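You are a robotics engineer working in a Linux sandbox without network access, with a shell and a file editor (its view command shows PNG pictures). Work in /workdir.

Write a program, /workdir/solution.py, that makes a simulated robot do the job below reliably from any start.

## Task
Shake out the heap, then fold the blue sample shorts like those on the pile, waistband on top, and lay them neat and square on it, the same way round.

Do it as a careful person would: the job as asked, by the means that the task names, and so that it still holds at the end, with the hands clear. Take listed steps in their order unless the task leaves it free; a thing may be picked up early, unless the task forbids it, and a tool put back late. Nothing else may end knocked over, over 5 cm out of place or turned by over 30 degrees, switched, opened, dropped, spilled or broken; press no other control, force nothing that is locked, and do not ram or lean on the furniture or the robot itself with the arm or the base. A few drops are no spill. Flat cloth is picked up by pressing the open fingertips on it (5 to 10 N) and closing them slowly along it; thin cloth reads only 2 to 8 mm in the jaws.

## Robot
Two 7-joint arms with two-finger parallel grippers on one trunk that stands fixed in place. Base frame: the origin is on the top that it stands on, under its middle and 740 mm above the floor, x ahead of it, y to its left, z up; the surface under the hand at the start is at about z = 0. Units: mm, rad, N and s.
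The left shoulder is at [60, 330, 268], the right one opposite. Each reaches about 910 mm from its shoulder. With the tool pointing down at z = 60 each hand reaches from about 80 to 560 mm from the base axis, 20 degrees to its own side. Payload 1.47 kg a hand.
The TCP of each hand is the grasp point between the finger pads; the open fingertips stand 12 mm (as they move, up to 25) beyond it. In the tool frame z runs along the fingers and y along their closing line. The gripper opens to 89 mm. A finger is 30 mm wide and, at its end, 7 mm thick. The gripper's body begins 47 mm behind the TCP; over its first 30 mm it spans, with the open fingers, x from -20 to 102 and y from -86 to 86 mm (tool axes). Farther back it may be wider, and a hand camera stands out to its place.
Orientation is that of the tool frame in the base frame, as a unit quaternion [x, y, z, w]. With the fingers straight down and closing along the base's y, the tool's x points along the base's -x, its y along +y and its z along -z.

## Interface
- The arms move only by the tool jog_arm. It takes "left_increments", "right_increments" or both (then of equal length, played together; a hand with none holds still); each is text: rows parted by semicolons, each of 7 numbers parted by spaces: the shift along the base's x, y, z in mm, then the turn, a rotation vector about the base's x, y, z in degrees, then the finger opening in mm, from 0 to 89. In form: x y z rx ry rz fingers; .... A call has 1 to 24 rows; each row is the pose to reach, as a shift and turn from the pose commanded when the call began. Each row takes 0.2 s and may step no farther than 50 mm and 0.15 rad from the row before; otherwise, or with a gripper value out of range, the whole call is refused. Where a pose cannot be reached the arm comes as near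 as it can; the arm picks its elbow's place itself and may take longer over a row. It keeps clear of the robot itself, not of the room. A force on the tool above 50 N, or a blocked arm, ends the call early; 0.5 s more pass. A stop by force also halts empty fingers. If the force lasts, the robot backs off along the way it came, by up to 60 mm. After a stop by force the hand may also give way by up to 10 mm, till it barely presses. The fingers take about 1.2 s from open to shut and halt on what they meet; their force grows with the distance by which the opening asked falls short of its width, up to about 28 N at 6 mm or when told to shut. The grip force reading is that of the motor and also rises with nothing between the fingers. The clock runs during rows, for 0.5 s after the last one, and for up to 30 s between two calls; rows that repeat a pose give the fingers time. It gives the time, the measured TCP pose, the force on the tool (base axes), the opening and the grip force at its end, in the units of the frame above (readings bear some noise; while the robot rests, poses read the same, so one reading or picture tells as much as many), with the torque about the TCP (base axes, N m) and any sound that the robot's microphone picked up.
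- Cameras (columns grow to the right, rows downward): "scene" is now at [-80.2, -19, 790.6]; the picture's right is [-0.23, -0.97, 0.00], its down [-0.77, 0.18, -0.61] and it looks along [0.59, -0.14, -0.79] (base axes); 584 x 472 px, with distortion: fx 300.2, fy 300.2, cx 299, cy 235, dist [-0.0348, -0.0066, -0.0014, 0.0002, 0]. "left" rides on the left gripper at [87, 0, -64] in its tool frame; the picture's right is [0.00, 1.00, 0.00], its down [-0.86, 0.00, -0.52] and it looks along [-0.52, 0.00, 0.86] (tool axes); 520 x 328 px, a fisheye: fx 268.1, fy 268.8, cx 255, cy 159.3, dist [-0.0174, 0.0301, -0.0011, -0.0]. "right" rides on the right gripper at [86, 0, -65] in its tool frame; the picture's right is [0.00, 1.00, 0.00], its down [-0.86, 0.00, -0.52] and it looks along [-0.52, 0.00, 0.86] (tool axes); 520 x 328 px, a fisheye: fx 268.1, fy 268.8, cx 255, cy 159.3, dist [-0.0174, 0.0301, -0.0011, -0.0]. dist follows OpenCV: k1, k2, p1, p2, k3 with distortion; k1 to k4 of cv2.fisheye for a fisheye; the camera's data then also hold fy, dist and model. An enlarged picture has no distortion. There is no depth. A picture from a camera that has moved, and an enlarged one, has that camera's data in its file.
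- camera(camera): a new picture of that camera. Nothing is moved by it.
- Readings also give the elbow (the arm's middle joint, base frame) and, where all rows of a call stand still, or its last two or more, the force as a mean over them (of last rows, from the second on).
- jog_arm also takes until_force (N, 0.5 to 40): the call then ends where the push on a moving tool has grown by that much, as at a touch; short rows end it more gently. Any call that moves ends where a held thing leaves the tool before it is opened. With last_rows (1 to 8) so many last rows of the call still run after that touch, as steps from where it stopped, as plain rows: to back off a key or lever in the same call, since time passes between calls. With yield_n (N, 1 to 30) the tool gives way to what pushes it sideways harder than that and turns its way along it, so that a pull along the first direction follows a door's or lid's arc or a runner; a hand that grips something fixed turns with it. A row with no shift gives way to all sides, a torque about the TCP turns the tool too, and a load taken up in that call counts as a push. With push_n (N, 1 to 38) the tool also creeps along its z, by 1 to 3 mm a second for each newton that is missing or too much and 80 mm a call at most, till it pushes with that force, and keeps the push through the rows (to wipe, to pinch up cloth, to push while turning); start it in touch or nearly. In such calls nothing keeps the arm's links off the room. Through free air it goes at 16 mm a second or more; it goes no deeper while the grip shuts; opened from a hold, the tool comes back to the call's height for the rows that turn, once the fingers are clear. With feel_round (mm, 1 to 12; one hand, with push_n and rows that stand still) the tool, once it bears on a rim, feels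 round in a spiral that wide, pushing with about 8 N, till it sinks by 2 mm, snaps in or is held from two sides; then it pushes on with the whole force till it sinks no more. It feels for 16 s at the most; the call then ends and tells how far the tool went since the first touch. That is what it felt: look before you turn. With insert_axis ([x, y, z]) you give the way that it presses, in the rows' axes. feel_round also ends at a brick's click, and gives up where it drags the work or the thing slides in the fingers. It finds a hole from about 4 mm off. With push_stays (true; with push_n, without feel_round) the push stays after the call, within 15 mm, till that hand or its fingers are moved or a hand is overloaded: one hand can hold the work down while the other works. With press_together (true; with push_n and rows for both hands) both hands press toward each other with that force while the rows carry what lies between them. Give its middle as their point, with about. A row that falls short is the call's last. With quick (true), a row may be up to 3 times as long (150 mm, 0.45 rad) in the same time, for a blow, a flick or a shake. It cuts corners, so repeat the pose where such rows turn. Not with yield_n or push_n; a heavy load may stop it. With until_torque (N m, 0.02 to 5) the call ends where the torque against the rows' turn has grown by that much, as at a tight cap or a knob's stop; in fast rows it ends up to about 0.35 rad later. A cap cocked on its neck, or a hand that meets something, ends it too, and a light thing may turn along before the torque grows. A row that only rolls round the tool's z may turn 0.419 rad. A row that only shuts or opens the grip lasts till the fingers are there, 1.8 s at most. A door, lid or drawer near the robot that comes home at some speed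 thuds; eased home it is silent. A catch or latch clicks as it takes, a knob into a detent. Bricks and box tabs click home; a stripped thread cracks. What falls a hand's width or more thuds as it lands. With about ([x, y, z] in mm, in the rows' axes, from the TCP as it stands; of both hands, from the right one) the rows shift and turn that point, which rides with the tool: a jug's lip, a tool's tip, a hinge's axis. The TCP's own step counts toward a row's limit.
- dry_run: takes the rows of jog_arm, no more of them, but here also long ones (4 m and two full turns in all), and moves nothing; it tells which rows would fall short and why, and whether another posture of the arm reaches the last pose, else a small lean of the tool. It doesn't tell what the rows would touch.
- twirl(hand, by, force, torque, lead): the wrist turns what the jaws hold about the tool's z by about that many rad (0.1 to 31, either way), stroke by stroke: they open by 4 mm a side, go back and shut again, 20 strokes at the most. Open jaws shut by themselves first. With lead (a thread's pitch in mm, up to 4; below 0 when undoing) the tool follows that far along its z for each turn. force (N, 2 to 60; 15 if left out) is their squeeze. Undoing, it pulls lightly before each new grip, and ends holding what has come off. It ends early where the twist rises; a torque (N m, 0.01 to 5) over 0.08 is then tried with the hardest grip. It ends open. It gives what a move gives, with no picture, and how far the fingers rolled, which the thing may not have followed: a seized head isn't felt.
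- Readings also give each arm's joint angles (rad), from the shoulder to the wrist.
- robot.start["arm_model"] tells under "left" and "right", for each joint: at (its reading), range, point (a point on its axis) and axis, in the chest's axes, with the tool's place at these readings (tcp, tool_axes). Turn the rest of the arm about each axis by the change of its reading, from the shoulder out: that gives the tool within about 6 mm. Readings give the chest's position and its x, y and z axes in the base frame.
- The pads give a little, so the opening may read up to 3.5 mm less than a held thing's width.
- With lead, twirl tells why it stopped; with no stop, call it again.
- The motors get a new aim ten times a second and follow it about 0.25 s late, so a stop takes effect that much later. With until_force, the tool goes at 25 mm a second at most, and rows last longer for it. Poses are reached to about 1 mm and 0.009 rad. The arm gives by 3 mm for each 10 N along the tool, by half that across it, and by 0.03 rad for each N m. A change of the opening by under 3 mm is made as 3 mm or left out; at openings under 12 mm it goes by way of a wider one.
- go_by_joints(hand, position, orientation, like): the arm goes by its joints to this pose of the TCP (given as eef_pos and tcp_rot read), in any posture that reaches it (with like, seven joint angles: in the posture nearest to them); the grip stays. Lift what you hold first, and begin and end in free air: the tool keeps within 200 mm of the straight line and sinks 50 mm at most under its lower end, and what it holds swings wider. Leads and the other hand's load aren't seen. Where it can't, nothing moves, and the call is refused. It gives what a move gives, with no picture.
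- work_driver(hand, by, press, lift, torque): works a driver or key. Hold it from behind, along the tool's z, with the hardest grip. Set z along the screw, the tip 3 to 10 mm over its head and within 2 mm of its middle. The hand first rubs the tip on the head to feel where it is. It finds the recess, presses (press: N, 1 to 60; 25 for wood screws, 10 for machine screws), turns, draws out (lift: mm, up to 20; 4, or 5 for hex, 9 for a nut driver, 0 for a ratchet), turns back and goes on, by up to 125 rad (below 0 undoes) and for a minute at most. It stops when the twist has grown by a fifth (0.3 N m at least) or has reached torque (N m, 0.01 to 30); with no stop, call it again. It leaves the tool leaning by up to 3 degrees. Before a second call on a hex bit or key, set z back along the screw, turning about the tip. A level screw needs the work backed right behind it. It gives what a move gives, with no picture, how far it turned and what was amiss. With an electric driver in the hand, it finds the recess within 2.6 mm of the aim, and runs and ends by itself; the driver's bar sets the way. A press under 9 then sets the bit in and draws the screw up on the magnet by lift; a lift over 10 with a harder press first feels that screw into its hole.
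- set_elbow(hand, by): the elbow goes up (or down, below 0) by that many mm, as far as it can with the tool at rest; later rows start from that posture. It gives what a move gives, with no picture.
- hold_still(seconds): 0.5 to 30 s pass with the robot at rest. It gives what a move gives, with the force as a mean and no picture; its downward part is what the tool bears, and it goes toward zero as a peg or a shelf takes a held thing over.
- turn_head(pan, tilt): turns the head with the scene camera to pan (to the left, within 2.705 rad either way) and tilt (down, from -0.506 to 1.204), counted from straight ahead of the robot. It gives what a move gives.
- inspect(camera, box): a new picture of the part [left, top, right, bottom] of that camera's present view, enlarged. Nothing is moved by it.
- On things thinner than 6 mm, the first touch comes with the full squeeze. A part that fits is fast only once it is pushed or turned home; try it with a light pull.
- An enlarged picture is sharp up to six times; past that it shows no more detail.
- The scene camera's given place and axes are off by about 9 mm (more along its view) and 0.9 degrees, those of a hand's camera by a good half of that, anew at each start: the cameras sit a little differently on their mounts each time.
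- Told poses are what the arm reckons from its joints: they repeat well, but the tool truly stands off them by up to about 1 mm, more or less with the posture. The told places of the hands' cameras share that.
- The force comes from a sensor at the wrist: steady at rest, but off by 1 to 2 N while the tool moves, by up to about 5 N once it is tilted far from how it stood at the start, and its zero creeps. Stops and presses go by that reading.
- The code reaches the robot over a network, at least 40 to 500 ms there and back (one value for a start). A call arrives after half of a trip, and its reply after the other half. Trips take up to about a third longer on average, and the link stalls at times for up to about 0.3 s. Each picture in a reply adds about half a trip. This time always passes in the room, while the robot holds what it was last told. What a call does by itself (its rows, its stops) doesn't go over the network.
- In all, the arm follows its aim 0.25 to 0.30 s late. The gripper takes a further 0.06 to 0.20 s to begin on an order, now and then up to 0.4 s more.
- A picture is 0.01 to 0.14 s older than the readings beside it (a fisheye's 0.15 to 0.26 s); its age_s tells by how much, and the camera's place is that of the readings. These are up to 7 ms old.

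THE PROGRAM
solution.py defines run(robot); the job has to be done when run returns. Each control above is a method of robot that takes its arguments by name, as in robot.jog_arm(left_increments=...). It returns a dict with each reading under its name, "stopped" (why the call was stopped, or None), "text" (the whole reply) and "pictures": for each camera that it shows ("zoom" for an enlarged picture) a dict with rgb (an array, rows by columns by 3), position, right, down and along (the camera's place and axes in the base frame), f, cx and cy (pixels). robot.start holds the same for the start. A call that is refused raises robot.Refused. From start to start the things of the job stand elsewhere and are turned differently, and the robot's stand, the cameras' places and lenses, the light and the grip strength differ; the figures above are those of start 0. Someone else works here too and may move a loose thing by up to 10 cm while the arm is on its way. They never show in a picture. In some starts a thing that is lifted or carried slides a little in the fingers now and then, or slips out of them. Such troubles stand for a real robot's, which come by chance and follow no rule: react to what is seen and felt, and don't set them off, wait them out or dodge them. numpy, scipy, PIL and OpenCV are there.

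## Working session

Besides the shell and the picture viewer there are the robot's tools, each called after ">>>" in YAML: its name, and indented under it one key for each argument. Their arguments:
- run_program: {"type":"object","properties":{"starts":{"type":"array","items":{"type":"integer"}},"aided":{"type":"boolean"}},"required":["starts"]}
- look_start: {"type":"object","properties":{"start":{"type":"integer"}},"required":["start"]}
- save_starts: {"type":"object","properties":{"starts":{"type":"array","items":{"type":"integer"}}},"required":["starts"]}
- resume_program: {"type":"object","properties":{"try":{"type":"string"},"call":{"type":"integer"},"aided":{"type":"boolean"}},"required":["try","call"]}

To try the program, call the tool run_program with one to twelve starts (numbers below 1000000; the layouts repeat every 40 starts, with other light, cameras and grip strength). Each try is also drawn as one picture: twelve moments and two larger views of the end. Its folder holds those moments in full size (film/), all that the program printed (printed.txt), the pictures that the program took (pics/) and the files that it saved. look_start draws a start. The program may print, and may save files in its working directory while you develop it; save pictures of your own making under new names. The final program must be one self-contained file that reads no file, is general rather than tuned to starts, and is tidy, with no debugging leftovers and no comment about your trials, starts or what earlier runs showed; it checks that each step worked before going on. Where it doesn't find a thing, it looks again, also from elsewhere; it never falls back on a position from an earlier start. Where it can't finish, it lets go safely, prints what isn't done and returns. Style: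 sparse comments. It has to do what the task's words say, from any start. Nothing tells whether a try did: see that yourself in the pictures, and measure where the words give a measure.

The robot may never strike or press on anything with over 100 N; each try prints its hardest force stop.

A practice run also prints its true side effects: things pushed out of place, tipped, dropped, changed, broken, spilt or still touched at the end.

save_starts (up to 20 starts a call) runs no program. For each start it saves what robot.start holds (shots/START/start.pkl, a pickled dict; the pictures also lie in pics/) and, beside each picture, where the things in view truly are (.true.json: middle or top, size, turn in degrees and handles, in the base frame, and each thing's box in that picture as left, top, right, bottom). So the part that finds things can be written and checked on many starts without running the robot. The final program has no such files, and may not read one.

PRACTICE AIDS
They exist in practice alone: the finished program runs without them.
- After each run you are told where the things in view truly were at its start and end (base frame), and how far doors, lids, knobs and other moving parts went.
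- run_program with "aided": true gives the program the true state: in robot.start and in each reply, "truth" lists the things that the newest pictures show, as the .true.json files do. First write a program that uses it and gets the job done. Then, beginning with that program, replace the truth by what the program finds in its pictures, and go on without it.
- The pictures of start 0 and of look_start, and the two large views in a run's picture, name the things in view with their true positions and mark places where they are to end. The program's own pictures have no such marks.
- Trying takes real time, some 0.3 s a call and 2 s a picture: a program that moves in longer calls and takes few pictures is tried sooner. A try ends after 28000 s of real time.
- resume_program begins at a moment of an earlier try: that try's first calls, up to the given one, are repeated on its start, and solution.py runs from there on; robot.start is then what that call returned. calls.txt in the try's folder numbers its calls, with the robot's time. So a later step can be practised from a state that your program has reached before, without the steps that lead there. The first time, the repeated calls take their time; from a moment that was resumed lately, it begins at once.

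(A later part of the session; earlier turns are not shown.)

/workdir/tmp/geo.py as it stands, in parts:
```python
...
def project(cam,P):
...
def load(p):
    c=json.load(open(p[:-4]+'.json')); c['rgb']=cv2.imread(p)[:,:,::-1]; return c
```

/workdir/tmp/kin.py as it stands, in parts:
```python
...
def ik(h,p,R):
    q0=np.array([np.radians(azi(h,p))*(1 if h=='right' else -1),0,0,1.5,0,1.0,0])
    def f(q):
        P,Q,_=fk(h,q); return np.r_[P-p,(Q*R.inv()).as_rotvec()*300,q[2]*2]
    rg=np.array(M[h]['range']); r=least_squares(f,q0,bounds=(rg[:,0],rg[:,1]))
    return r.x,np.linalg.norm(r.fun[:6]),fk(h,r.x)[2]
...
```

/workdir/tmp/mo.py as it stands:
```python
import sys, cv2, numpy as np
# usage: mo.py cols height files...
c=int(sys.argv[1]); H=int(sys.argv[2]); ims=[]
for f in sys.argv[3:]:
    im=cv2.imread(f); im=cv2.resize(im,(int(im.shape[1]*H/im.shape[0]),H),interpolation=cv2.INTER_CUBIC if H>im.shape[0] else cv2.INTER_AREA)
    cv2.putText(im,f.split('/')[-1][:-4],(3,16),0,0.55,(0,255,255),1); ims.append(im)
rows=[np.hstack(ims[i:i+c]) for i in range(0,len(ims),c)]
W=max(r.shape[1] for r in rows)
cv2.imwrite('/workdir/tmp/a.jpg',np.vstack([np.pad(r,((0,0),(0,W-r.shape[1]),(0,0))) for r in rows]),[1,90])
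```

View /workdir/tmp/a.jpg

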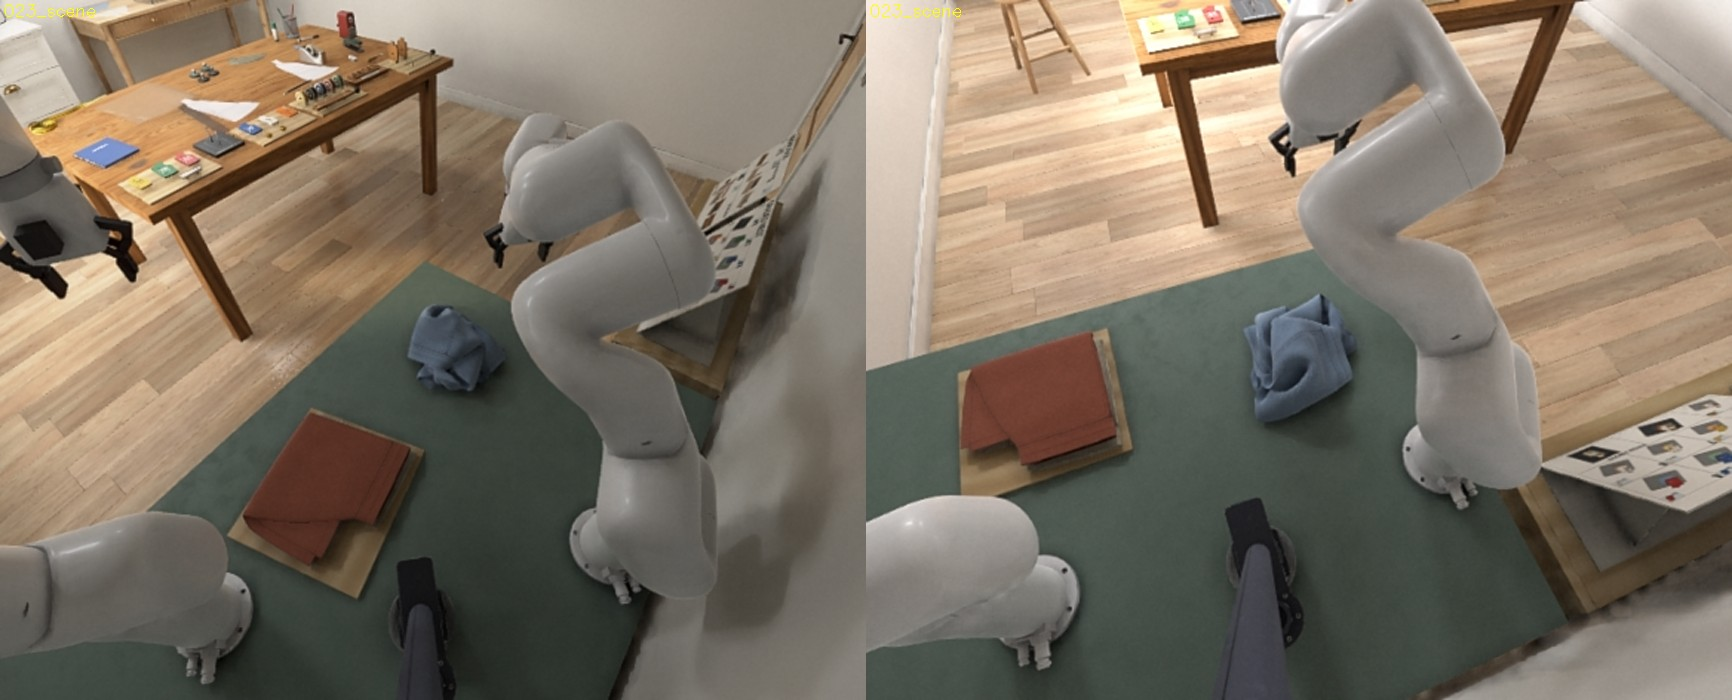

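```bash
cd /workdir; cat > tmp/p1.py <<'E'
import sys; sys.path.insert(0,'tmp')
from geo import *
def rect(cam,c,yaw,z,half=170,res=0.5):
    a=np.radians(yaw); ex=np.array([np.cos(a),np.sin(a)]); ey=np.array([-ex[1],ex[0]])
    g=np.arange(-half,half,res); U,V=np.meshgrid(g,-g)
    P=np.array(c)+U[...,None]*ex+V[...,None]*ey
    uv=project(cam,np.dstack([P,np.full(U.shape,z)])).astype(np.float32)
    im=cv2.remap(cam['rgb'][:,:,::-1].copy(),uv[...,0],uv[...,1],cv2.INTER_CUBIC)
    im=np.clip(im*1.6,0,255).astype(np.uint8)
    for x in range(-150,151,50):
        for y in range(-150,151,50): cv2.circle(im,(int((x+half)/res),int((half-y)/res)),2,(0,255,255),-1)
    cv2.rectangle(im,(int((half-129.5)/res),int((half-115)/res)),(int((half+129.5)/res),int((half+115)/res)),(255,255,0),1)
    return im
R='runs/004_start3/pics/'
cv2.imwrite('tmp/a.jpg',np.hstack([rect(load(R+f),[306,154],82,38) for f in ('010_zoom.png','002_left.png','013_right.png')]))
E
python3 tmp/p1.py
```

```text
(no output)
```

View /workdir/tmp/a.jpg

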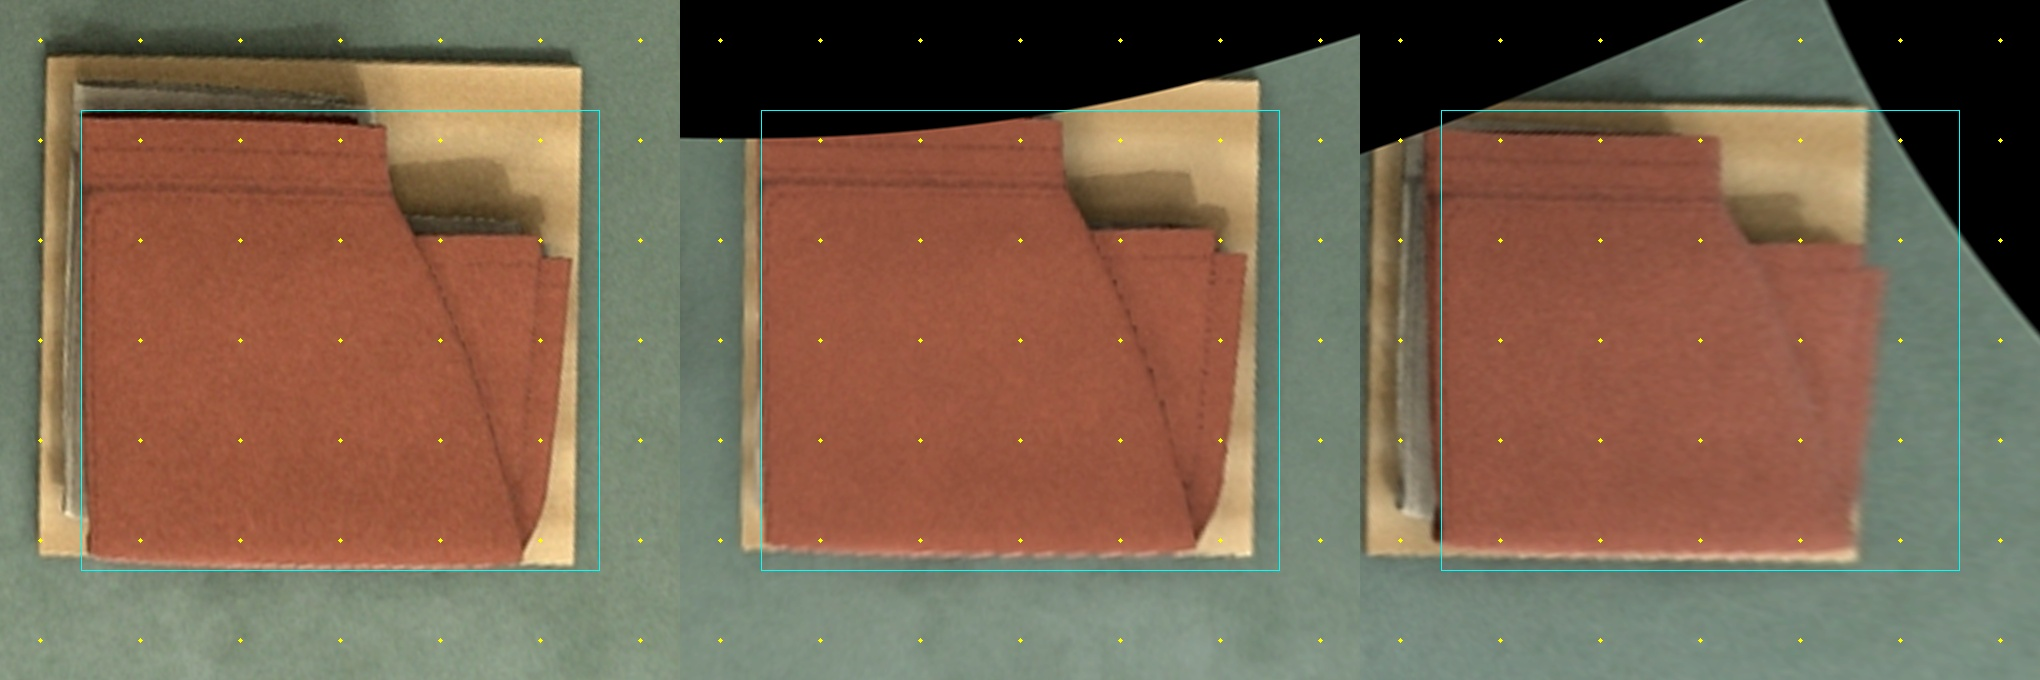

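```bash
cd /workdir; grep -m1 "row's line" runs/008_start0/printed.txt; cat > tmp/lib1.py <<'E'
import numpy as np, cv2, time
from scipy.spatial.transform import Rotation as Rot
HANDS=('left','right')
SH={'left':np.array([60,330,268.]),'right':np.array([60,-330,268.])}
UP=np.array([0,0,1.])
def unit(v): v=np.asarray(v,float); return v/(np.linalg.norm(v)+1e-9)
def heading(v): return float(np.degrees(np.arctan2(v[1],v[0])))
def way(deg): a=np.radians(deg); return np.array([np.cos(a),np.sin(a),0])
def wrap(a,per=360): return (a+per/2)%per-per/2
def azi(h,p): return heading(np.asarray(p)[:2]-SH[h][:2])
def frame(face,lean):
    m=way(face); t=np.radians(lean)
    z=np.sin(t)*m-np.cos(t)*UP; x=np.cos(t)*m+np.sin(t)*UP
    return np.column_stack([x,np.cross(z,x),z])
def arm_shape(h,p,face,lean):
    z=frame(face,lean)[:,2]; flange=np.asarray(p)-247*z
    out=way(azi(h,flange)); side=np.cross(UP,out)
    wrist=flange-76*unit(np.cross(z,side))
    d=wrist-SH[h]; L=np.linalg.norm(d)
    el=np.arctan2(d[2],np.hypot(d[0],d[1]))+np.arccos(np.clip((297.7**2+L*L-351.2**2)/(2*297.7*L),-1,1))
    return L,SH[h]+297.7*(np.cos(el)*way(heading(d))+np.sin(el)*UP)
class B:
    def __init__(s,robot,K,ang):
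        s.r=robot; s.last=robot.start; s.K=np.r_[K,0]; s.e1=way(ang); s.e2=way(ang+90); s.ang=ang
        s.w={h:(89 if robot.start[h+'_width']>80 else 0 if robot.start[h+'_width']<20 else robot.start[h+'_width']) for h in HANDS}
    def T(s,a,c,z=0): return s.K+a*s.e1+c*s.e2+z*UP
    def p(s,h): return np.array(s.last[h+'_eef_pos'],float)
    def q(s,h): return Rot.from_quat(s.last[h+'_tcp_rot'])
    def face_lean(s,h):
        R=s.q(h).as_matrix(); f=heading(np.cross(UP,R[:,1])); 
        return f,float(np.degrees(np.arctan2(R[:,2]@way(f),-R[2,2])))
    def fit_lean(s,h,p,face,lean=0):
        best=None
        for t in sorted(np.arange(-45,96,1.5),key=lambda t:abs(t-lean)):
            L,e=arm_shape(h,p,face,t)
            bad=max(0,L-620)+max(0,(e-s.K)@s.e2-660)+max(0,215-L)
            if bad==0: return t
            if best is None or bad<best[0]: best=bad,t
        print('no lean',h,p,face,best); return best[1]
    def jog(s,paths,**kw):
        n=len(next(iter(paths.values())))
        for i in range(0,n,24):
            a={h+'_increments':';'.join(' '.join('%.2f'%v for v in [*(p-s.p(h)),*(q*s.q(h).inv()).as_rotvec(degrees=True),w]) for p,q,w in pa[i:i+24]) for h,pa in paths.items()}
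            t=time.time(); s.last=r=s.r.jog_arm(**a,**kw)
            for h,pa in paths.items():
                p,q,s.w[h]=pa[i:i+24][-1]
                print(h[0],'t %.1f'%r['clock'],p.round(),'err',(s.p(h)-p).round(),'fl',np.round(s.face_lean(h)),'F',r[h+'_contact_force'],'w',r[h+'_width'],r[h+'_grip_force'],'el %.0f'%((np.array(r[h+'_elbow'])-s.K)@s.e2),np.round(r[h+'_joint angles'],1),'%.0fs'%(time.time()-t))
            ex=[l for l in r['text'].split('\n') if not l.startswith(('left_','right_','chest','head','clock','left joints','right joints','stops so','hardest','truth'))]
            if ex: print('   ',str(ex)[:400])
            if r['stopped']: break
        return s.last
    def move(s,step=45,hold=0,kw={},**tg):
        # tg: hand -> list of (p, face, lean, w); None keeps
        tg={h:(v if isinstance(v,list) else [v]) for h,v in tg.items()}
        cur={h:(s.p(h),*s.face_lean(h),s.w[h]) for h in tg}
        prev={h:(s.p(h),s.q(h)) for h in tg}
        paths={h:[] for h in tg}
        for k in range(len(next(iter(tg.values())))):
            nxt={}
            for h in tg:
                p,f,l,w=[c if v is None else v for v,c in zip(tg[h][k],cur[h])]
                p=np.array(p,float); a=azi(h,p); a0=azi(h,cur[h][0])
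                f=a+wrap(f-a); cur[h]=(cur[h][0],a0+wrap(cur[h][1]-a0),*cur[h][2:])
                nxt[h]=(p,f,s.fit_lean(h,p,f,l),w)
            n=max(1,*(int(np.ceil(np.linalg.norm(nxt[h][0]-cur[h][0])/step)) for h in tg))
            for t in np.arange(1,n+1)/n:
                mid={}
                for h in tg:
                    p,f,l=[a+(c-a)*t for a,c in zip(cur[h][:3],nxt[h][:3])]
                    mid[h]=p,Rot.from_matrix(frame(f,s.fit_lean(h,p,f,l)))
                m=max(1,*(int(np.ceil((mid[h][1]*prev[h][1].inv()).magnitude()/(0.4 if kw.get('quick') else 0.135))) for h in tg))
                for h in tg:
                    rv=(mid[h][1]*prev[h][1].inv()).as_rotvec()
                    paths[h]+=[(prev[h][0]+(mid[h][0]-prev[h][0])*u,Rot.from_rotvec(rv*u)*prev[h][1],nxt[h][3]) for u in np.arange(1,m+1)/m]
                prev=mid
            cur=nxt
        for h in tg: paths[h]+=paths[h][-1:]*hold
        return s.jog(paths,**kw)
    def outward(s,h,p,face): a=azi(h,p); return a+wrap(face-a,180)
    def park(s,hs=HANDS):
        P={'right':np.array([640,-440,380.]),'left':np.array([450,420,380.])}
        s.move(step=120,kw=dict(quick=True),hold=1,**{h:[(s.p(h)*[1,1,0]+[0,0,max(170,s.p(h)[2])],None,None,None),(P[h],azi(h,P[h]),0,89)] for h in hs})
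    def pinch(s,tg,w=55,push=7):
        f={h:s.outward(h,p,d+90) for h,(p,d) in tg.items()}
        s.move(**{h:[([*tg[h][0][:2],z],f[h],0,w) for z in (130,45)] for h in tg})
        for h in tg: s.move(step=10,kw=dict(until_force=4),**{h:([*tg[h][0][:2],0],None,None,w)})
        s.jog({h:[(s.p(h),s.q(h),x) for x in list(np.linspace(w,0,7))+[0,0]] for h in tg},push_n=push)
    def grip(s,hs,w): s.jog({h:[(s.p(h),s.q(h),w)] for h in hs})
def truth(r):
    for t in r.get('truth',[]):
        if 'blue' in t['name']: print('  truth',{k:t[k] for k in ('centre','own_corners','neck','top_z','lies_open')}); return t
def look(b,c='scene'): return truth(b.r.camera(camera=c))
def zoom(b,box,c='scene'): return truth(b.r.inspect(camera=c,box=box))
E
cat tmp/lib1.py > solution.py; cat >> solution.py <<'E'
def run(robot):
    b=B(robot,[817,-157],135); T=b.T
    b.pinch({'left':([672,-42],30),'right':([243,-250],110)})
    b.move(left=(b.p('left')+[-30,0,150],None,None,0),right=(b.p('right')+[60,0,120],None,None,0))
    b.move(left=(T(450,200,520),-20,0,0),right=(T(0,200,520),45,0,0))
    robot.turn_head(pan=-0.3,tilt=0.75)
    look(b); zoom(b,[150,60,450,340])
    b.jog({h:[(b.p(h)+b.e2*x+z*UP,b.q(h),0) for x,z in ((-40,-60),(0,40),(40,-60),(0,40),(-40,-60),(0,40),(0,0),(0,0))] for h in HANDS},quick=True)
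    look(b); zoom(b,[150,60,450,340])
    pa=((60,480),(60,400),(440,40))
    b.move(left=[(T(470,c,z),45,0,0) for c,z in pa],right=[(T(10,c,z),45,0,0) for c,z in pa])
    b.grip(HANDS,60)
    b.park()
    robot.turn_head(pan=-0.3,tilt=0.98)
    t=look(b); zoom(b,[180,120,420,340])
E
python3 - <<'E'
import sys; sys.path.insert(0,'/workdir/tmp')
from lib1 import *
import kin
for h,p,f,l in [('right',[400,-300,200],5,0),('right',[500,-150,700],20,45),('left',[500,-100,20],0,30),('right',[300,-250,20],45,-30)]:
    q,e,pts=kin.ik(h,np.array(p,float),Rot.from_matrix(frame(f,l)))
    print(arm_shape(h,p,f,l),np.linalg.norm(pts[5]-SH[h]),pts[3].round(),q.round(2))
E
```

```text
left t 81.1 cmd [672. -42.   5.] is [664.1, -26.4, 29.4] F [1.1, 0.8, 1.9] w 60.1 0.1 stopped in row 22 (left hand): the force on the tool changed by as much as was asked; the commanded pose now lies on the row's line, as far along as the tool got 13.0s
(np.float64(320.05657877329395), array([  -7.66444386, -335.97039211,  557.84679997])) 319.94473924393805 [  -7. -336.  558.] [ 0.09 -0.41 -0.    2.52  0.    1.03  0.  ]
(np.float64(605.6901583364048), array([  65.51722429, -327.59485627,  565.6391532 ])) 605.6464771926867 [  66. -328.  566.] [ 0.41 -0.16  0.    1.14 -0.04  1.38  0.05]
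(np.float64(465.73032320163736), array([191.78869359, 150.95059007, 465.98570415])) 482.5103304903604 [207. 170. 471.] [ 0.83  0.64 -0.    1.87 -1.    0.45  1.71]
(np.float64(301.015693855256), array([ 140.57339427, -288.81142888,  551.61368046])) 301.93972004303475 [ 142. -291.  552.] [ 0.45  0.13  0.    2.59 -0.21  0.93 -0.17]
```

>>> resume_program:
  try: "007_start0"
  call: 42
  aided: true

```text
start 0: the program ran to its end; ended at 107 s after 19 calls; force stops 0; side effects: none; picture: runs/010_start0/film.png
truly, at the start (base frame, mm): blue sample shorts middle [486.0, -188.0, 32.0], its own corners (two of the hem, then the upper outer ends) [[429.0, -188.0, 1.0], [538.0, -258.0, 2.0], [548.0, -199.0, 2.0], [459.0, -96.0, 1.0]], the middle of its top edge [565.0, -115.0, 4.0], 23% lying open; folded shorts middle [239.0, 113.0, 30.0], turned 153.0 degrees; folded shorts middle [242.0, 105.0, 14.0], turned 151.0 degrees; sample board middle [241.0, 107.0, 3.0], turned 152.0 degrees; graded nest leaflet middle [541.0, -827.0, 120.0], turned 135.0 degrees
truly, at the end (base frame, mm): blue sample shorts middle [416.0, -211.0, 10.0], its own corners (two of the hem, then the upper outer ends) [[156.0, -135.0, 14.0], [489.0, -473.0, 2.0], [619.0, -175.0, 8.0], [446.0, -21.0, 1.0]], the middle of its top edge [498.0, -84.0, 11.0], 65% lying open
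0], 'top_z': 540.0, 'lies_open': 0.21}
  truth {'centre': [518.0, -129.0, 387.0], 'own_corners': [[356.0, 28.0, 493.0], [678.0, -288.0, 486.0], [609.0, -184.0, 226.0], [443.0, -65.0, 212.0]], 'neck': [518.0, -107.0, 222.0], 'top_z': 540.0, 'lies_open': 0.21}
l t 93.0 [359.  19. 522.] err [ 1.  0. -1.] fl [-20.   0.] F [1.9, -0.9, -1.0] w 4.7 27.7 el 198 [ 1.1  0.1 -0.3  1.1  0.   2.   0.4] 16s
r t 93.0 [ 676. -297.  521.] err [ 0. -1. -0.] fl [45. 36.] F [-1.6, 1.5, -1.2] w 3.5 27.4 el 578 [-0.2  0.3  0.1  1.   0.4  1.4 -0.9] 16s
  truth {'centre': [520.0, -128.0, 386.0], 'own_corners': [[356.0, 28.0, 492.0], [678.0, -288.0, 486.0], [616.0, -185.0, 225.0], [451.0, -51.0, 211.0]], 'neck': [527.0, -97.0, 222.0], 'top_z': 540.0, 'lies_open': 0.2}
  truth {'centre': [513.0, -136.0, 387.0], 'own_corners': [[356.0, 28.0, 493.0], [678.0, -288.0, 487.0], [597.0, -202.0, 224.0], [430.0, -80.0, 211.0]], 'neck': [505.0, -122.0, 221.0], 'top_z': 540.0, 'lies_open': 0.21}
l t 99.3 [218. -91. 100.] err [-0.  0.  1.] fl [45. -0.] F [0.9, 0.0, -0.7] w 4.7 27.4 el 227 [ 1.2  0.1  0.   2.3 -0.   0.7  2. ] 25s
r t 99.3 [ 544. -416.  100.] err [-0.  1.  1.] fl [45.  6.] F [-0.3, 0.7, -0.6] w 3.5 27.7 el 594 [-0.2  0.2 -0.   2.2  0.1  0.7 -1.1] 25s
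l t 100.4 [ 174. -136.   40.] err [-0. -0. -0.] fl [45.  0.] F [1.5, -0.1, -0.3] w 4.7 28.0 el 266 [ 1.3  0.3  0.   2.2 -0.   0.6  2.1] 5s
r t 100.4 [ 499. -461.   40.] err [-0. -0.  0.] fl [45. -0.] F [-0.5, 0.7, -0.2] w 3.5 27.6 el 587 [-0.2  0.3 -0.1  2.3  0.   0.6 -1.1] 5s
l t 102.8 [ 173. -136.   40.] err [-0.  0.  0.] fl [45.  0.] F [0.1, 0.2, -0.3] w 59.7 0.1 el 266 [ 1.3  0.3  0.   2.2 -0.   0.6  2.1] 6s
r t 102.8 [ 499. -461.   40.] err [-0.  0. -0.] fl [45. -0.] F [-0.1, 0.3, 0.0] w 59.7 0.1 el 587 [-0.2  0.3 -0.1  2.3  0.   0.6 -1.1] 6s
l t 105.3 [450. 420. 380.] err [ 0.  0. -1.] fl [13. -0.] F [0.3, 0.2, -0.3] w 88.5 0.0 el 115 [ 1.1 -0.5 -0.9  1.8 -0.4  1.6  0.4] 3s
r t 105.3 [ 640. -440.  380.] err [ 0. -1. -0.] fl [-11.   3.] F [-0.3, 0.2, -0.4] w 88.5 0.0 el 558 [-0.1  0.4 -0.1  1.1  0.1  1.6 -0. ] 3s
  truth {'centre': [416.0, -211.0, 10.0], 'own_corners': [[156.0, -135.0, 14.0], [489.0, -473.0, 2.0], [619.0, -175.0, 8.0], [446.0, -21.0, 1.0]], 'neck': [498.0, -84.0, 11.0], 'top_z': 46.0, 'lies_open': 0.65}
  truth {'centre': [416.0, -211.0, 10.0], 'own_corners': [[156.0, -135.0, 14.0], [489.0, -473.0, 2.0], [619.0, -175.0, 8.0], [446.0, -21.0, 1.0]], 'neck': [498.0, -84.0, 11.0], 'top_z': 46.0, 'lies_open': 0.65}
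```

```bash
cd /workdir; cut -c1-200 runs/010_start0/printed.txt | head -18; python3 tmp/mo.py 3 520 $(ls runs/010_start0/pics/*.png | tail -6); tail -2 runs/010_start0/calls.txt
```

```text
l t 73.2 [672. -42.  45.] err [-0.  0.  0.] fl [-60.   6.] F [0.3, 0.3, 0.2] w 55.0 0.0 el 144 [ 0.7  1.  -0.2  1.   0.3  1.  -0.7] 6s
r t 73.2 [ 243. -250.   45.] err [-0. -0. -1.] fl [ 20. -24.] F [-0.1, 0.0, 0.1] w 55.0 0.0 el 649 [-0.  -0.2  0.4  2.8  0.1  0.9 -0.1] 6s
l t 75.0 [672. -42.   0.] err [ 1.  0. 26.] fl [-60.   6.] F [0.4, -0.3, 0.8] w 55.0 0.2 el 141 [ 0.7  1.1 -0.2  1.   0.3  1.  -0.6] 6s
    ["stopped in row 4 (left hand): the force on the tool changed by as much as was asked; the commanded pose now lies on the row's line, as far along as the tool got"]
r t 76.7 [ 243. -250.    0.] err [ 1.  0. 27.] fl [ 20. -24.] F [0.0, 0.5, 2.2] w 55.0 0.3 el 633 [-0.  -0.1  0.4  2.8  0.1  0.8 -0. ] 5s
    ["stopped in row 3 (right hand): the force on the tool changed by as much as was asked; the commanded pose now lies on the row's line, as far along as the tool got"]
l t 81.8 [672. -42.  26.] err [ 1. -3.  2.] fl [-60.   6.] F [-0.4, -0.3, 7.2] w 5.1 27.5 el 141 [ 0.7  1.1 -0.2  1.   0.3  1.  -0.6] 21s
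r t 81.8 [ 244. -250.   27.] err [1. 0. 2.] fl [ 20. -24.] F [0.7, -1.1, 6.4] w 3.9 27.9 el 634 [-0.  -0.1  0.4  2.8  0.1  0.8 -0. ] 21s
l t 83.2 [644. -44. 178.] err [-2.  3. -9.] fl [-60.   5.] F [0.1, 0.0, -1.6] w 4.7 27.9 el 156 [ 0.7  0.8 -0.2  1.1  0.2  1.2 -0.6] 6s
r t 83.2 [ 305. -250.  149.] err [-2. -1. -2.] fl [ 20. -29.] F [0.3, 0.3, -0.7] w 3.9 27.9 el 650 [-0.  -0.2  0.4  2.5  0.   1.4 -0.1] 6s
l t 86.7 [357.  20. 520.] err [ 1. -1.  2.] fl [-20.   0.] F [1.6, -0.9, -0.7] w 4.7 28.2 el 197 [ 1.   0.1 -0.2  1.1  0.   2.   0.4] 14s
r t 86.7 [ 676. -298.  520.] err [1. 2. 1.] fl [45. 36.] F [-1.6, 1.2, -1.0] w 3.9 28.0 el 578 [-0.2  0.3  0.1  1.   0.4  1.4 -0.9] 14s
  truth {'centre': [517.0, -131.0, 387.0], 'own_corners': [[356.0, 28.0, 493.0], [678.0, -288.0, 486.0], [607.0, -187.0, 226.0], [443.0, -67.0, 212.0]], 'neck': [513.0, -112.0, 221.0], 'top_z': 540.0,
  truth {'centre': [518.0, -129.0, 387.0], 'own_corners': [[356.0, 28.0, 493.0], [678.0, -288.0, 486.0], [609.0, -184.0, 226.0], [443.0, -65.0, 212.0]], 'neck': [518.0, -107.0, 222.0], 'top_z': 540.0,
l t 93.0 [359.  19. 522.] err [ 1.  0. -1.] fl [-20.   0.] F [1.9, -0.9, -1.0] w 4.7 27.7 el 198 [ 1.1  0.1 -0.3  1.1  0.   2.   0.4] 16s
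r t 93.0 [ 676. -297.  521.] err [ 0. -1. -0.] fl [45. 36.] F [-1.6, 1.5, -1.2] w 3.5 27.4 el 578 [-0.2  0.3  0.1  1.   0.4  1.4 -0.9] 16s
  truth {'centre': [520.0, -128.0, 386.0], 'own_corners': [[356.0, 28.0, 492.0], [678.0, -288.0, 486.0], [616.0, -185.0, 225.0], [451.0, -51.0, 211.0]], 'neck': [527.0, -97.0, 222.0], 'top_z': 540.0, 
  truth {'centre': [513.0, -136.0, 387.0], 'own_corners': [[356.0, 28.0, 493.0], [678.0, -288.0, 487.0], [597.0, -202.0, 224.0], [430.0, -80.0, 211.0]], 'neck': [505.0, -122.0, 221.0], 'top_z': 540.0,
60 106.5 s camera
61 106.6 s inspect
```

View /workdir/tmp/a.jpg

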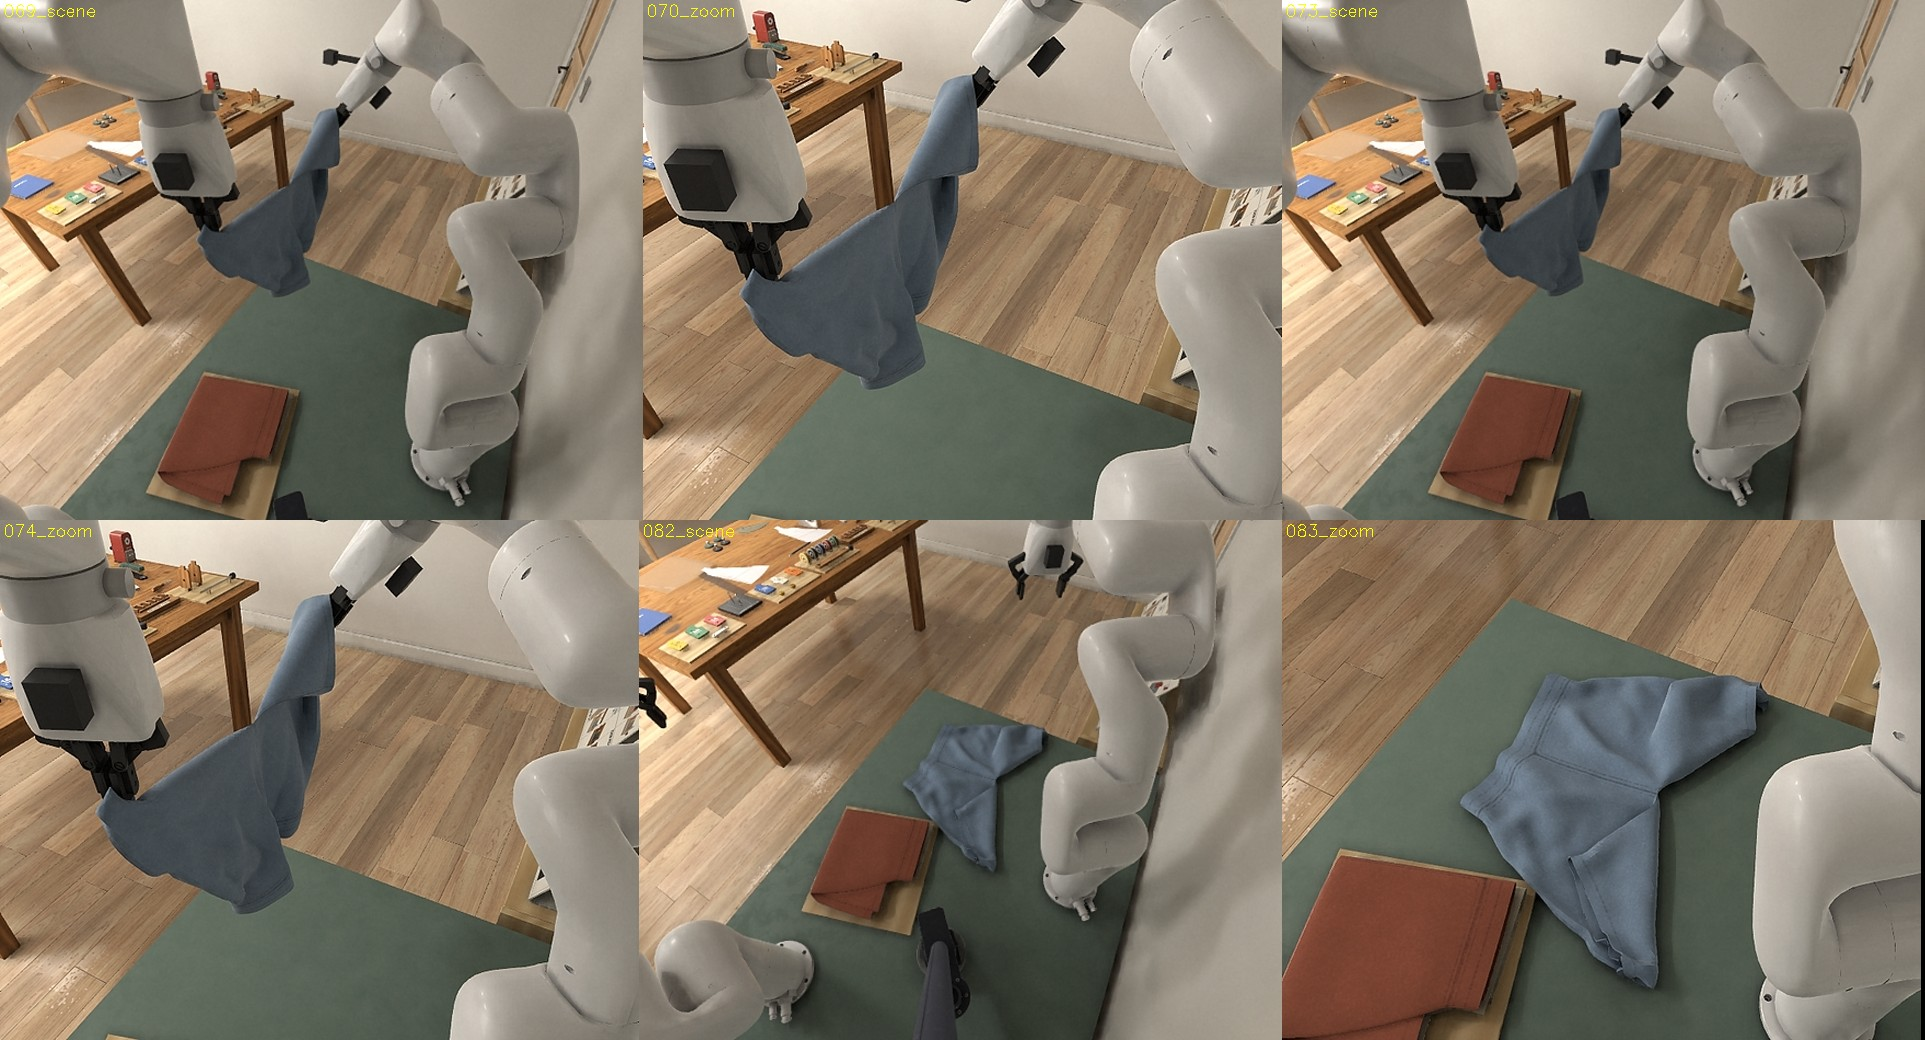

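```bash
cd /workdir; cat tmp/lib1.py > solution.py; cat >> solution.py <<'E'
def run(robot):
    b=B(robot,[817,-157],135); T=b.T
    oc=np.array(look(b)['own_corners']); R,L=oc[2],oc[3]; u=unit((L-R)*[1,1,0]); v=np.cross(UP,u)
    b.pinch({'left':(L-u*18+v*18,heading(v)),'right':(R+u*18+v*18,heading(v))},w=60)
    b.move(left=(b.p('left')+[-30,-30,150],None,None,0),right=(b.p('right')+[-30,-30,150],None,None,0))
    b.move(left=(T(330,230,470),-45,0,0),right=(T(110,230,470),-45,0,0))
    for i in range(3):
        b.move(step=8,left=(b.p('left')+b.e1*9,None,None,0),right=(b.p('right')-b.e1*9,None,None,0))
        if np.linalg.norm(np.array(b.last['left_contact_force'])[:2]-b.last['right_contact_force'][:2])>6: break
    robot.turn_head(pan=-0.3,tilt=0.75)
    look(b); zoom(b,[150,100,450,380])
    b.jog({h:[(b.p(h)+b.e2*x+z*UP,b.q(h),0) for x,z in ((-40,-30),(0,60),(40,-30),(0,60),(-40,-30),(0,60),(0,0),(0,0))] for h in HANDS},quick=True)
    look(b); zoom(b,[150,100,450,380])
    d=np.linalg.norm(b.p('left')-b.p('right'))/2-3; print(d)
    pa=((120,440),(100,385),(400,35))
    b.move(left=[(T(a,290-d,z),-45+0,0,0) for a,z in pa],right=[(T(a,290+d,z),45,0,0) for a,z in pa])
    b.grip(HANDS,50)
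    b.park()
    robot.turn_head(pan=-0.3,tilt=0.98)
    t=look(b); zoom(b,[180,120,420,340])
E
sed -i 's/left=\[(T(a,290-d,z),-45+0,0,0)/left=[(T(a,290-d,z),-135,0,0)/; s/right=\[(T(a,290+d,z),45,0,0)/right=[(T(a,290+d,z),45,0,0)/' solution.py; python3 - <<'E'
import sys; sys.path.insert(0,'/workdir/tmp')
from lib1 import *
class R: start={'left_width':89,'right_width':89}
b=B(R,[817,-157],135)
for h,p in (('left',[440,-40,0]),('right',[600,-180,0])): print(b.outward(h,p,228+90))
E
```

```text
-42.00000000000003
-41.999999999999986
```

```bash
cd /workdir; python3 - <<'E'
s=open('tmp/lib1.py').read()
s=s.replace('''def frame(face,lean):
    m=way(face); t=np.radians(lean)
    z=np.sin(t)*m-np.cos(t)*UP; x=np.cos(t)*m+np.sin(t)*UP
    return np.column_stack([x,np.cross(z,x),z])
def arm_shape(h,p,face,lean):
    z=frame(face,lean)[:,2]; flange''','''def aim(lean):
    t=np.radians(np.linalg.norm(lean)); return np.sin(t)*unit(lean)-np.cos(t)*UP
def frame(face,lean):
    m=way(face)
    return (Rot.from_rotvec(np.cross(lean,UP),degrees=True)*Rot.from_matrix(np.column_stack([m,np.cross(m,UP),-UP]))).as_matrix()
def arm_shape(h,p,lean):
    z=aim(lean); flange''')
s=s.replace('''        R=s.q(h).as_matrix(); f=heading(np.cross(UP,R[:,1])); 
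        return f,float(np.degrees(np.arctan2(R[:,2]@way(f),-R[2,2])))
    def fit_lean(s,h,p,face,lean=0):
        best=None
        for t in sorted(np.arange(-45,96,1.5),key=lambda t:abs(t-lean)):
            L,e=arm_shape(h,p,face,t)
''','''        R=s.q(h).as_matrix(); z=R[:,2]; lean=unit(z*[1,1,0])*np.degrees(np.arccos(np.clip(-z[2],-1,1)))
        return heading(Rot.from_rotvec(np.cross(lean,UP),degrees=True).inv().apply(R[:,0])),lean
    def fit_lean(s,h,p,lean=0,along=None):
        best=None; m=way(azi(h,p) if along is None else along)
        for t in sorted(np.arange(-60,96,1.5),key=abs):
            t=lean+t*m
            L,e=arm_shape(h,p,t)
''')
s=s.replace("print('no lean',h,p,face,best)","print('no lean',h,p,best)")
s=s.replace("np.round(s.face_lean(h))","round(s.face_lean(h)[0]),s.face_lean(h)[1][:2].round()")
s=s.replace("s.fit_lean(h,p,f,l)","s.fit_lean(h,p,l)")
s=s.replace("[([*tg[h][0][:2],z],f[h],0,w) for z in (130,45)]","[([*tg[h][0][:2],z],f[h],s.fit_lean(h,[*tg[h][0][:2],min(z,60)],0,f[h]),w) for z in (130,45)]")
open('tmp/lib1.py','w').write(s)
E
cat tmp/lib1.py > solution.py; cat >> solution.py <<'E'
def run(robot):
    b=B(robot,[817,-157],135); T=b.T
    oc=np.array(look(b)['own_corners']); R,L=oc[2],oc[3]; u=unit((L-R)*[1,1,0]); v=np.cross(UP,u)
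    b.pinch({'left':(L-u*18+v*18,heading(v)),'right':(R+u*18+v*18,heading(v))},w=60)
    b.move(left=(b.p('left')+[-30,-30,150],None,None,0),right=(b.p('right')+[-30,-30,150],None,None,0))
    b.move(left=(T(330,230,470),-45,0,0),right=(T(110,230,470),-45,0,0))
    for i in range(3):
        b.move(step=8,left=(b.p('left')+b.e1*9,None,None,0),right=(b.p('right')-b.e1*9,None,None,0))
        if np.linalg.norm(np.array(b.last['left_contact_force'])[:2]-b.last['right_contact_force'][:2])>6: break
    robot.turn_head(pan=-0.3,tilt=0.75)
    look(b); zoom(b,[150,100,450,380])
    b.jog({h:[(b.p(h)+b.e2*x+z*UP,b.q(h),0) for x,z in ((-40,-30),(0,60),(40,-30),(0,60),(-40,-30),(0,60),(0,0),(0,0))] for h in HANDS},quick=True)
    look(b); zoom(b,[150,100,450,380])
    d=np.linalg.norm(b.p('left')-b.p('right'))/2-3; print(d)
    b.move(left=(T(200+d*.7,260-d*.7,470),-90,0,0),right=(T(200-d*.7,260+d*.7,470),-90,0,0))
    pa=((100,440),(60,385),(400,35))
    b.move(left=[(T(a,290-d,z),-135,0,0) for a,z in pa],right=[(T(a,290+d,z),-135,0,0) for a,z in pa])
    b.grip(HANDS,50)
    b.park()
    robot.turn_head(pan=-0.3,tilt=0.98)
    t=look(b); zoom(b,[180,120,420,340])
E
python3 - <<'E'
import sys; sys.path.insert(0,'/workdir/tmp')
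from lib1 import *
class R: start={'left_width':89,'right_width':89}
b=B(R,[817,-157],135)
l=np.array([20,10,0.]); R.start['left_tcp_rot']=Rot.from_matrix(frame(33,l)).as_quat(); print(b.face_lean('left'),frame(33,l)[:,2],aim(l), frame(180,0*l))
print(b.fit_lean('left',b.T(60,160,385)))
E
```

```text
(33.00000000000001, array([19.99999995,  9.99999997, -0.        ])) [ 0.34027212  0.17013606 -0.92480733] [ 0.34027212  0.17013606 -0.92480733] [[-1.0000000e+00  1.2246468e-16  0.0000000e+00]
 [ 1.2246468e-16  1.0000000e+00  0.0000000e+00]
 [ 0.0000000e+00  0.0000000e+00 -1.0000000e+00]]
[ 37.39621077 -34.67741945   0.        ]
```

>>> resume_program:
  try: "010_start0"
  call: 61
  aided: true

```text
start 0: the program ran to its end; ended at 140 s after 21 calls; force stops 0; side effects: none; picture: runs/011_start0/film.png
truly, at the start (base frame, mm): blue sample shorts middle [486.0, -188.0, 32.0], its own corners (two of the hem, then the upper outer ends) [[429.0, -188.0, 1.0], [538.0, -258.0, 2.0], [548.0, -199.0, 2.0], [459.0, -96.0, 1.0]], the middle of its top edge [565.0, -115.0, 4.0], 23% lying open; folded shorts middle [239.0, 113.0, 30.0], turned 153.0 degrees; folded shorts middle [242.0, 105.0, 14.0], turned 151.0 degrees; sample board middle [241.0, 107.0, 3.0], turned 152.0 degrees; graded nest leaflet middle [541.0, -827.0, 120.0], turned 135.0 degrees
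truly, at the end (base frame, mm): blue sample shorts middle [429.0, -196.0, 8.0], its own corners (two of the hem, then the upper outer ends) [[658.0, -168.0, 2.0], [384.0, -391.0, 2.0], [225.0, -146.0, 15.0], [405.0, -6.0, 21.0]], the middle of its top edge [339.0, -70.0, 4.0], 80% lying open
 6. -7.] F [9.8, -8.3, -1.4] w 3.5 9.0 el 206 [ 1.   0.6 -0.7  0.4  0.5  2.1 -0.1] 13s
r t 126.4 [ 578. -237.  472.] err [ 6. -1. 45.] fl -44 [6. 1.] F [-9.1, 9.1, -0.7] w 3.9 27.7 el 495 [ 0.2  0.6 -0.1  0.4  0.   2.1  0.9] 13s
    ['left hand out of reach, approached as far as the arm can: row 2 (row 2: the arm is stretched; short by 7.0 mm and 0.0 rad)', 'right hand out of reach, approached as far as the arm can: row 2 (row 2: the arm is stretched; short by 17.0 mm and 0.0 rad)']
  truth {'centre': [519.0, -153.0, 332.0], 'own_corners': [[407.0, -77.0, 125.0], [600.0, -289.0, 133.0], [596.0, -248.0, 505.0], [442.0, -59.0, 492.0]], 'neck': [557.0, -119.0, 461.0], 'top_z': 522.0, 'lies_open': 0.16}
  truth {'centre': [518.0, -153.0, 332.0], 'own_corners': [[403.0, -77.0, 126.0], [598.0, -286.0, 133.0], [596.0, -248.0, 505.0], [442.0, -58.0, 491.0]], 'neck': [555.0, -118.0, 462.0], 'top_z': 522.0, 'lies_open': 0.16}
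111.44973787650191
l t 128.7 [492. -89. 470.] err [-2.  1.  0.] fl -90 [ 12. -12.] F [0.8, -3.1, -0.8] w 3.5 9.0 el 226 [ 1.3  0.4 -0.7  1.1  0.3  1.5 -0.9] 13s
r t 128.7 [ 492. -310.  470.] err [ 4. -4. -2.] fl -90 [-0. -0.] F [-0.1, 3.2, -0.9] w 3.9 27.9 el 625 [ 0.2 -0.  -0.2  1.4 -0.   1.8  1.6] 13s
l t 134.2 [408.  -0.  35.] err [-1. -1.  2.] fl -135 [ 0. -1.] F [-2.2, -2.3, -0.1] w 3.5 8.4 el 245 [ 1.3  0.4 -0.5  2.2  0.4  0.6 -1.9] 30s
r t 134.2 [ 250. -158.   35.] err [ 2. -0.  2.] fl -135 [-6. -6.] F [2.5, 2.1, 1.3] w 3.9 28.0 el 656 [ 0.4 -0.2  0.3  2.9  0.1  0.6  3. ] 30s
l t 135.7 [407.  -1.  37.] err [ 1.  2. -1.] fl -135 [ 0. -0.] F [0.1, 0.1, -0.3] w 49.9 0.1 el 245 [ 1.3  0.4 -0.5  2.2  0.4  0.6 -1.9] 7s
r t 135.7 [ 252. -158.   36.] err [-2. -2. -1.] fl -135 [-7. -7.] F [0.1, 0.4, -0.3] w 50.3 0.1 el 655 [ 0.4 -0.2  0.3  2.9  0.1  0.6  3. ] 7s
l t 139.1 [450. 420. 380.] err [-0. -0.  0.] fl 13 [ 0. -0.] F [0.3, 0.2, -0.3] w 88.9 0.1 el 160 [ 0.7 -0.4 -0.7  1.9 -0.2  1.6  0.2] 7s
r t 139.1 [ 640. -440.  380.] err [ 0.  0. -1.] fl -10 [ 3. -0.] F [-0.3, 0.2, -0.1] w 88.9 0.1 el 554 [-0.1  0.4 -0.2  1.1  0.1  1.6 -0. ] 7s
  truth {'centre': [429.0, -196.0, 8.0], 'own_corners': [[658.0, -168.0, 2.0], [384.0, -391.0, 2.0], [225.0, -146.0, 15.0], [405.0, -6.0, 21.0]], 'neck': [339.0, -70.0, 4.0], 'top_z': 39.0, 'lies_open': 0.8}
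  truth {'centre': [429.0, -196.0, 8.0], 'own_corners': [[658.0, -168.0, 2.0], [384.0, -391.0, 2.0], [225.0, -146.0, 15.0], [405.0, -6.0, 21.0]], 'neck': [339.0, -70.0, 4.0], 'top_z': 39.0, 'lies_open': 0.8}
```

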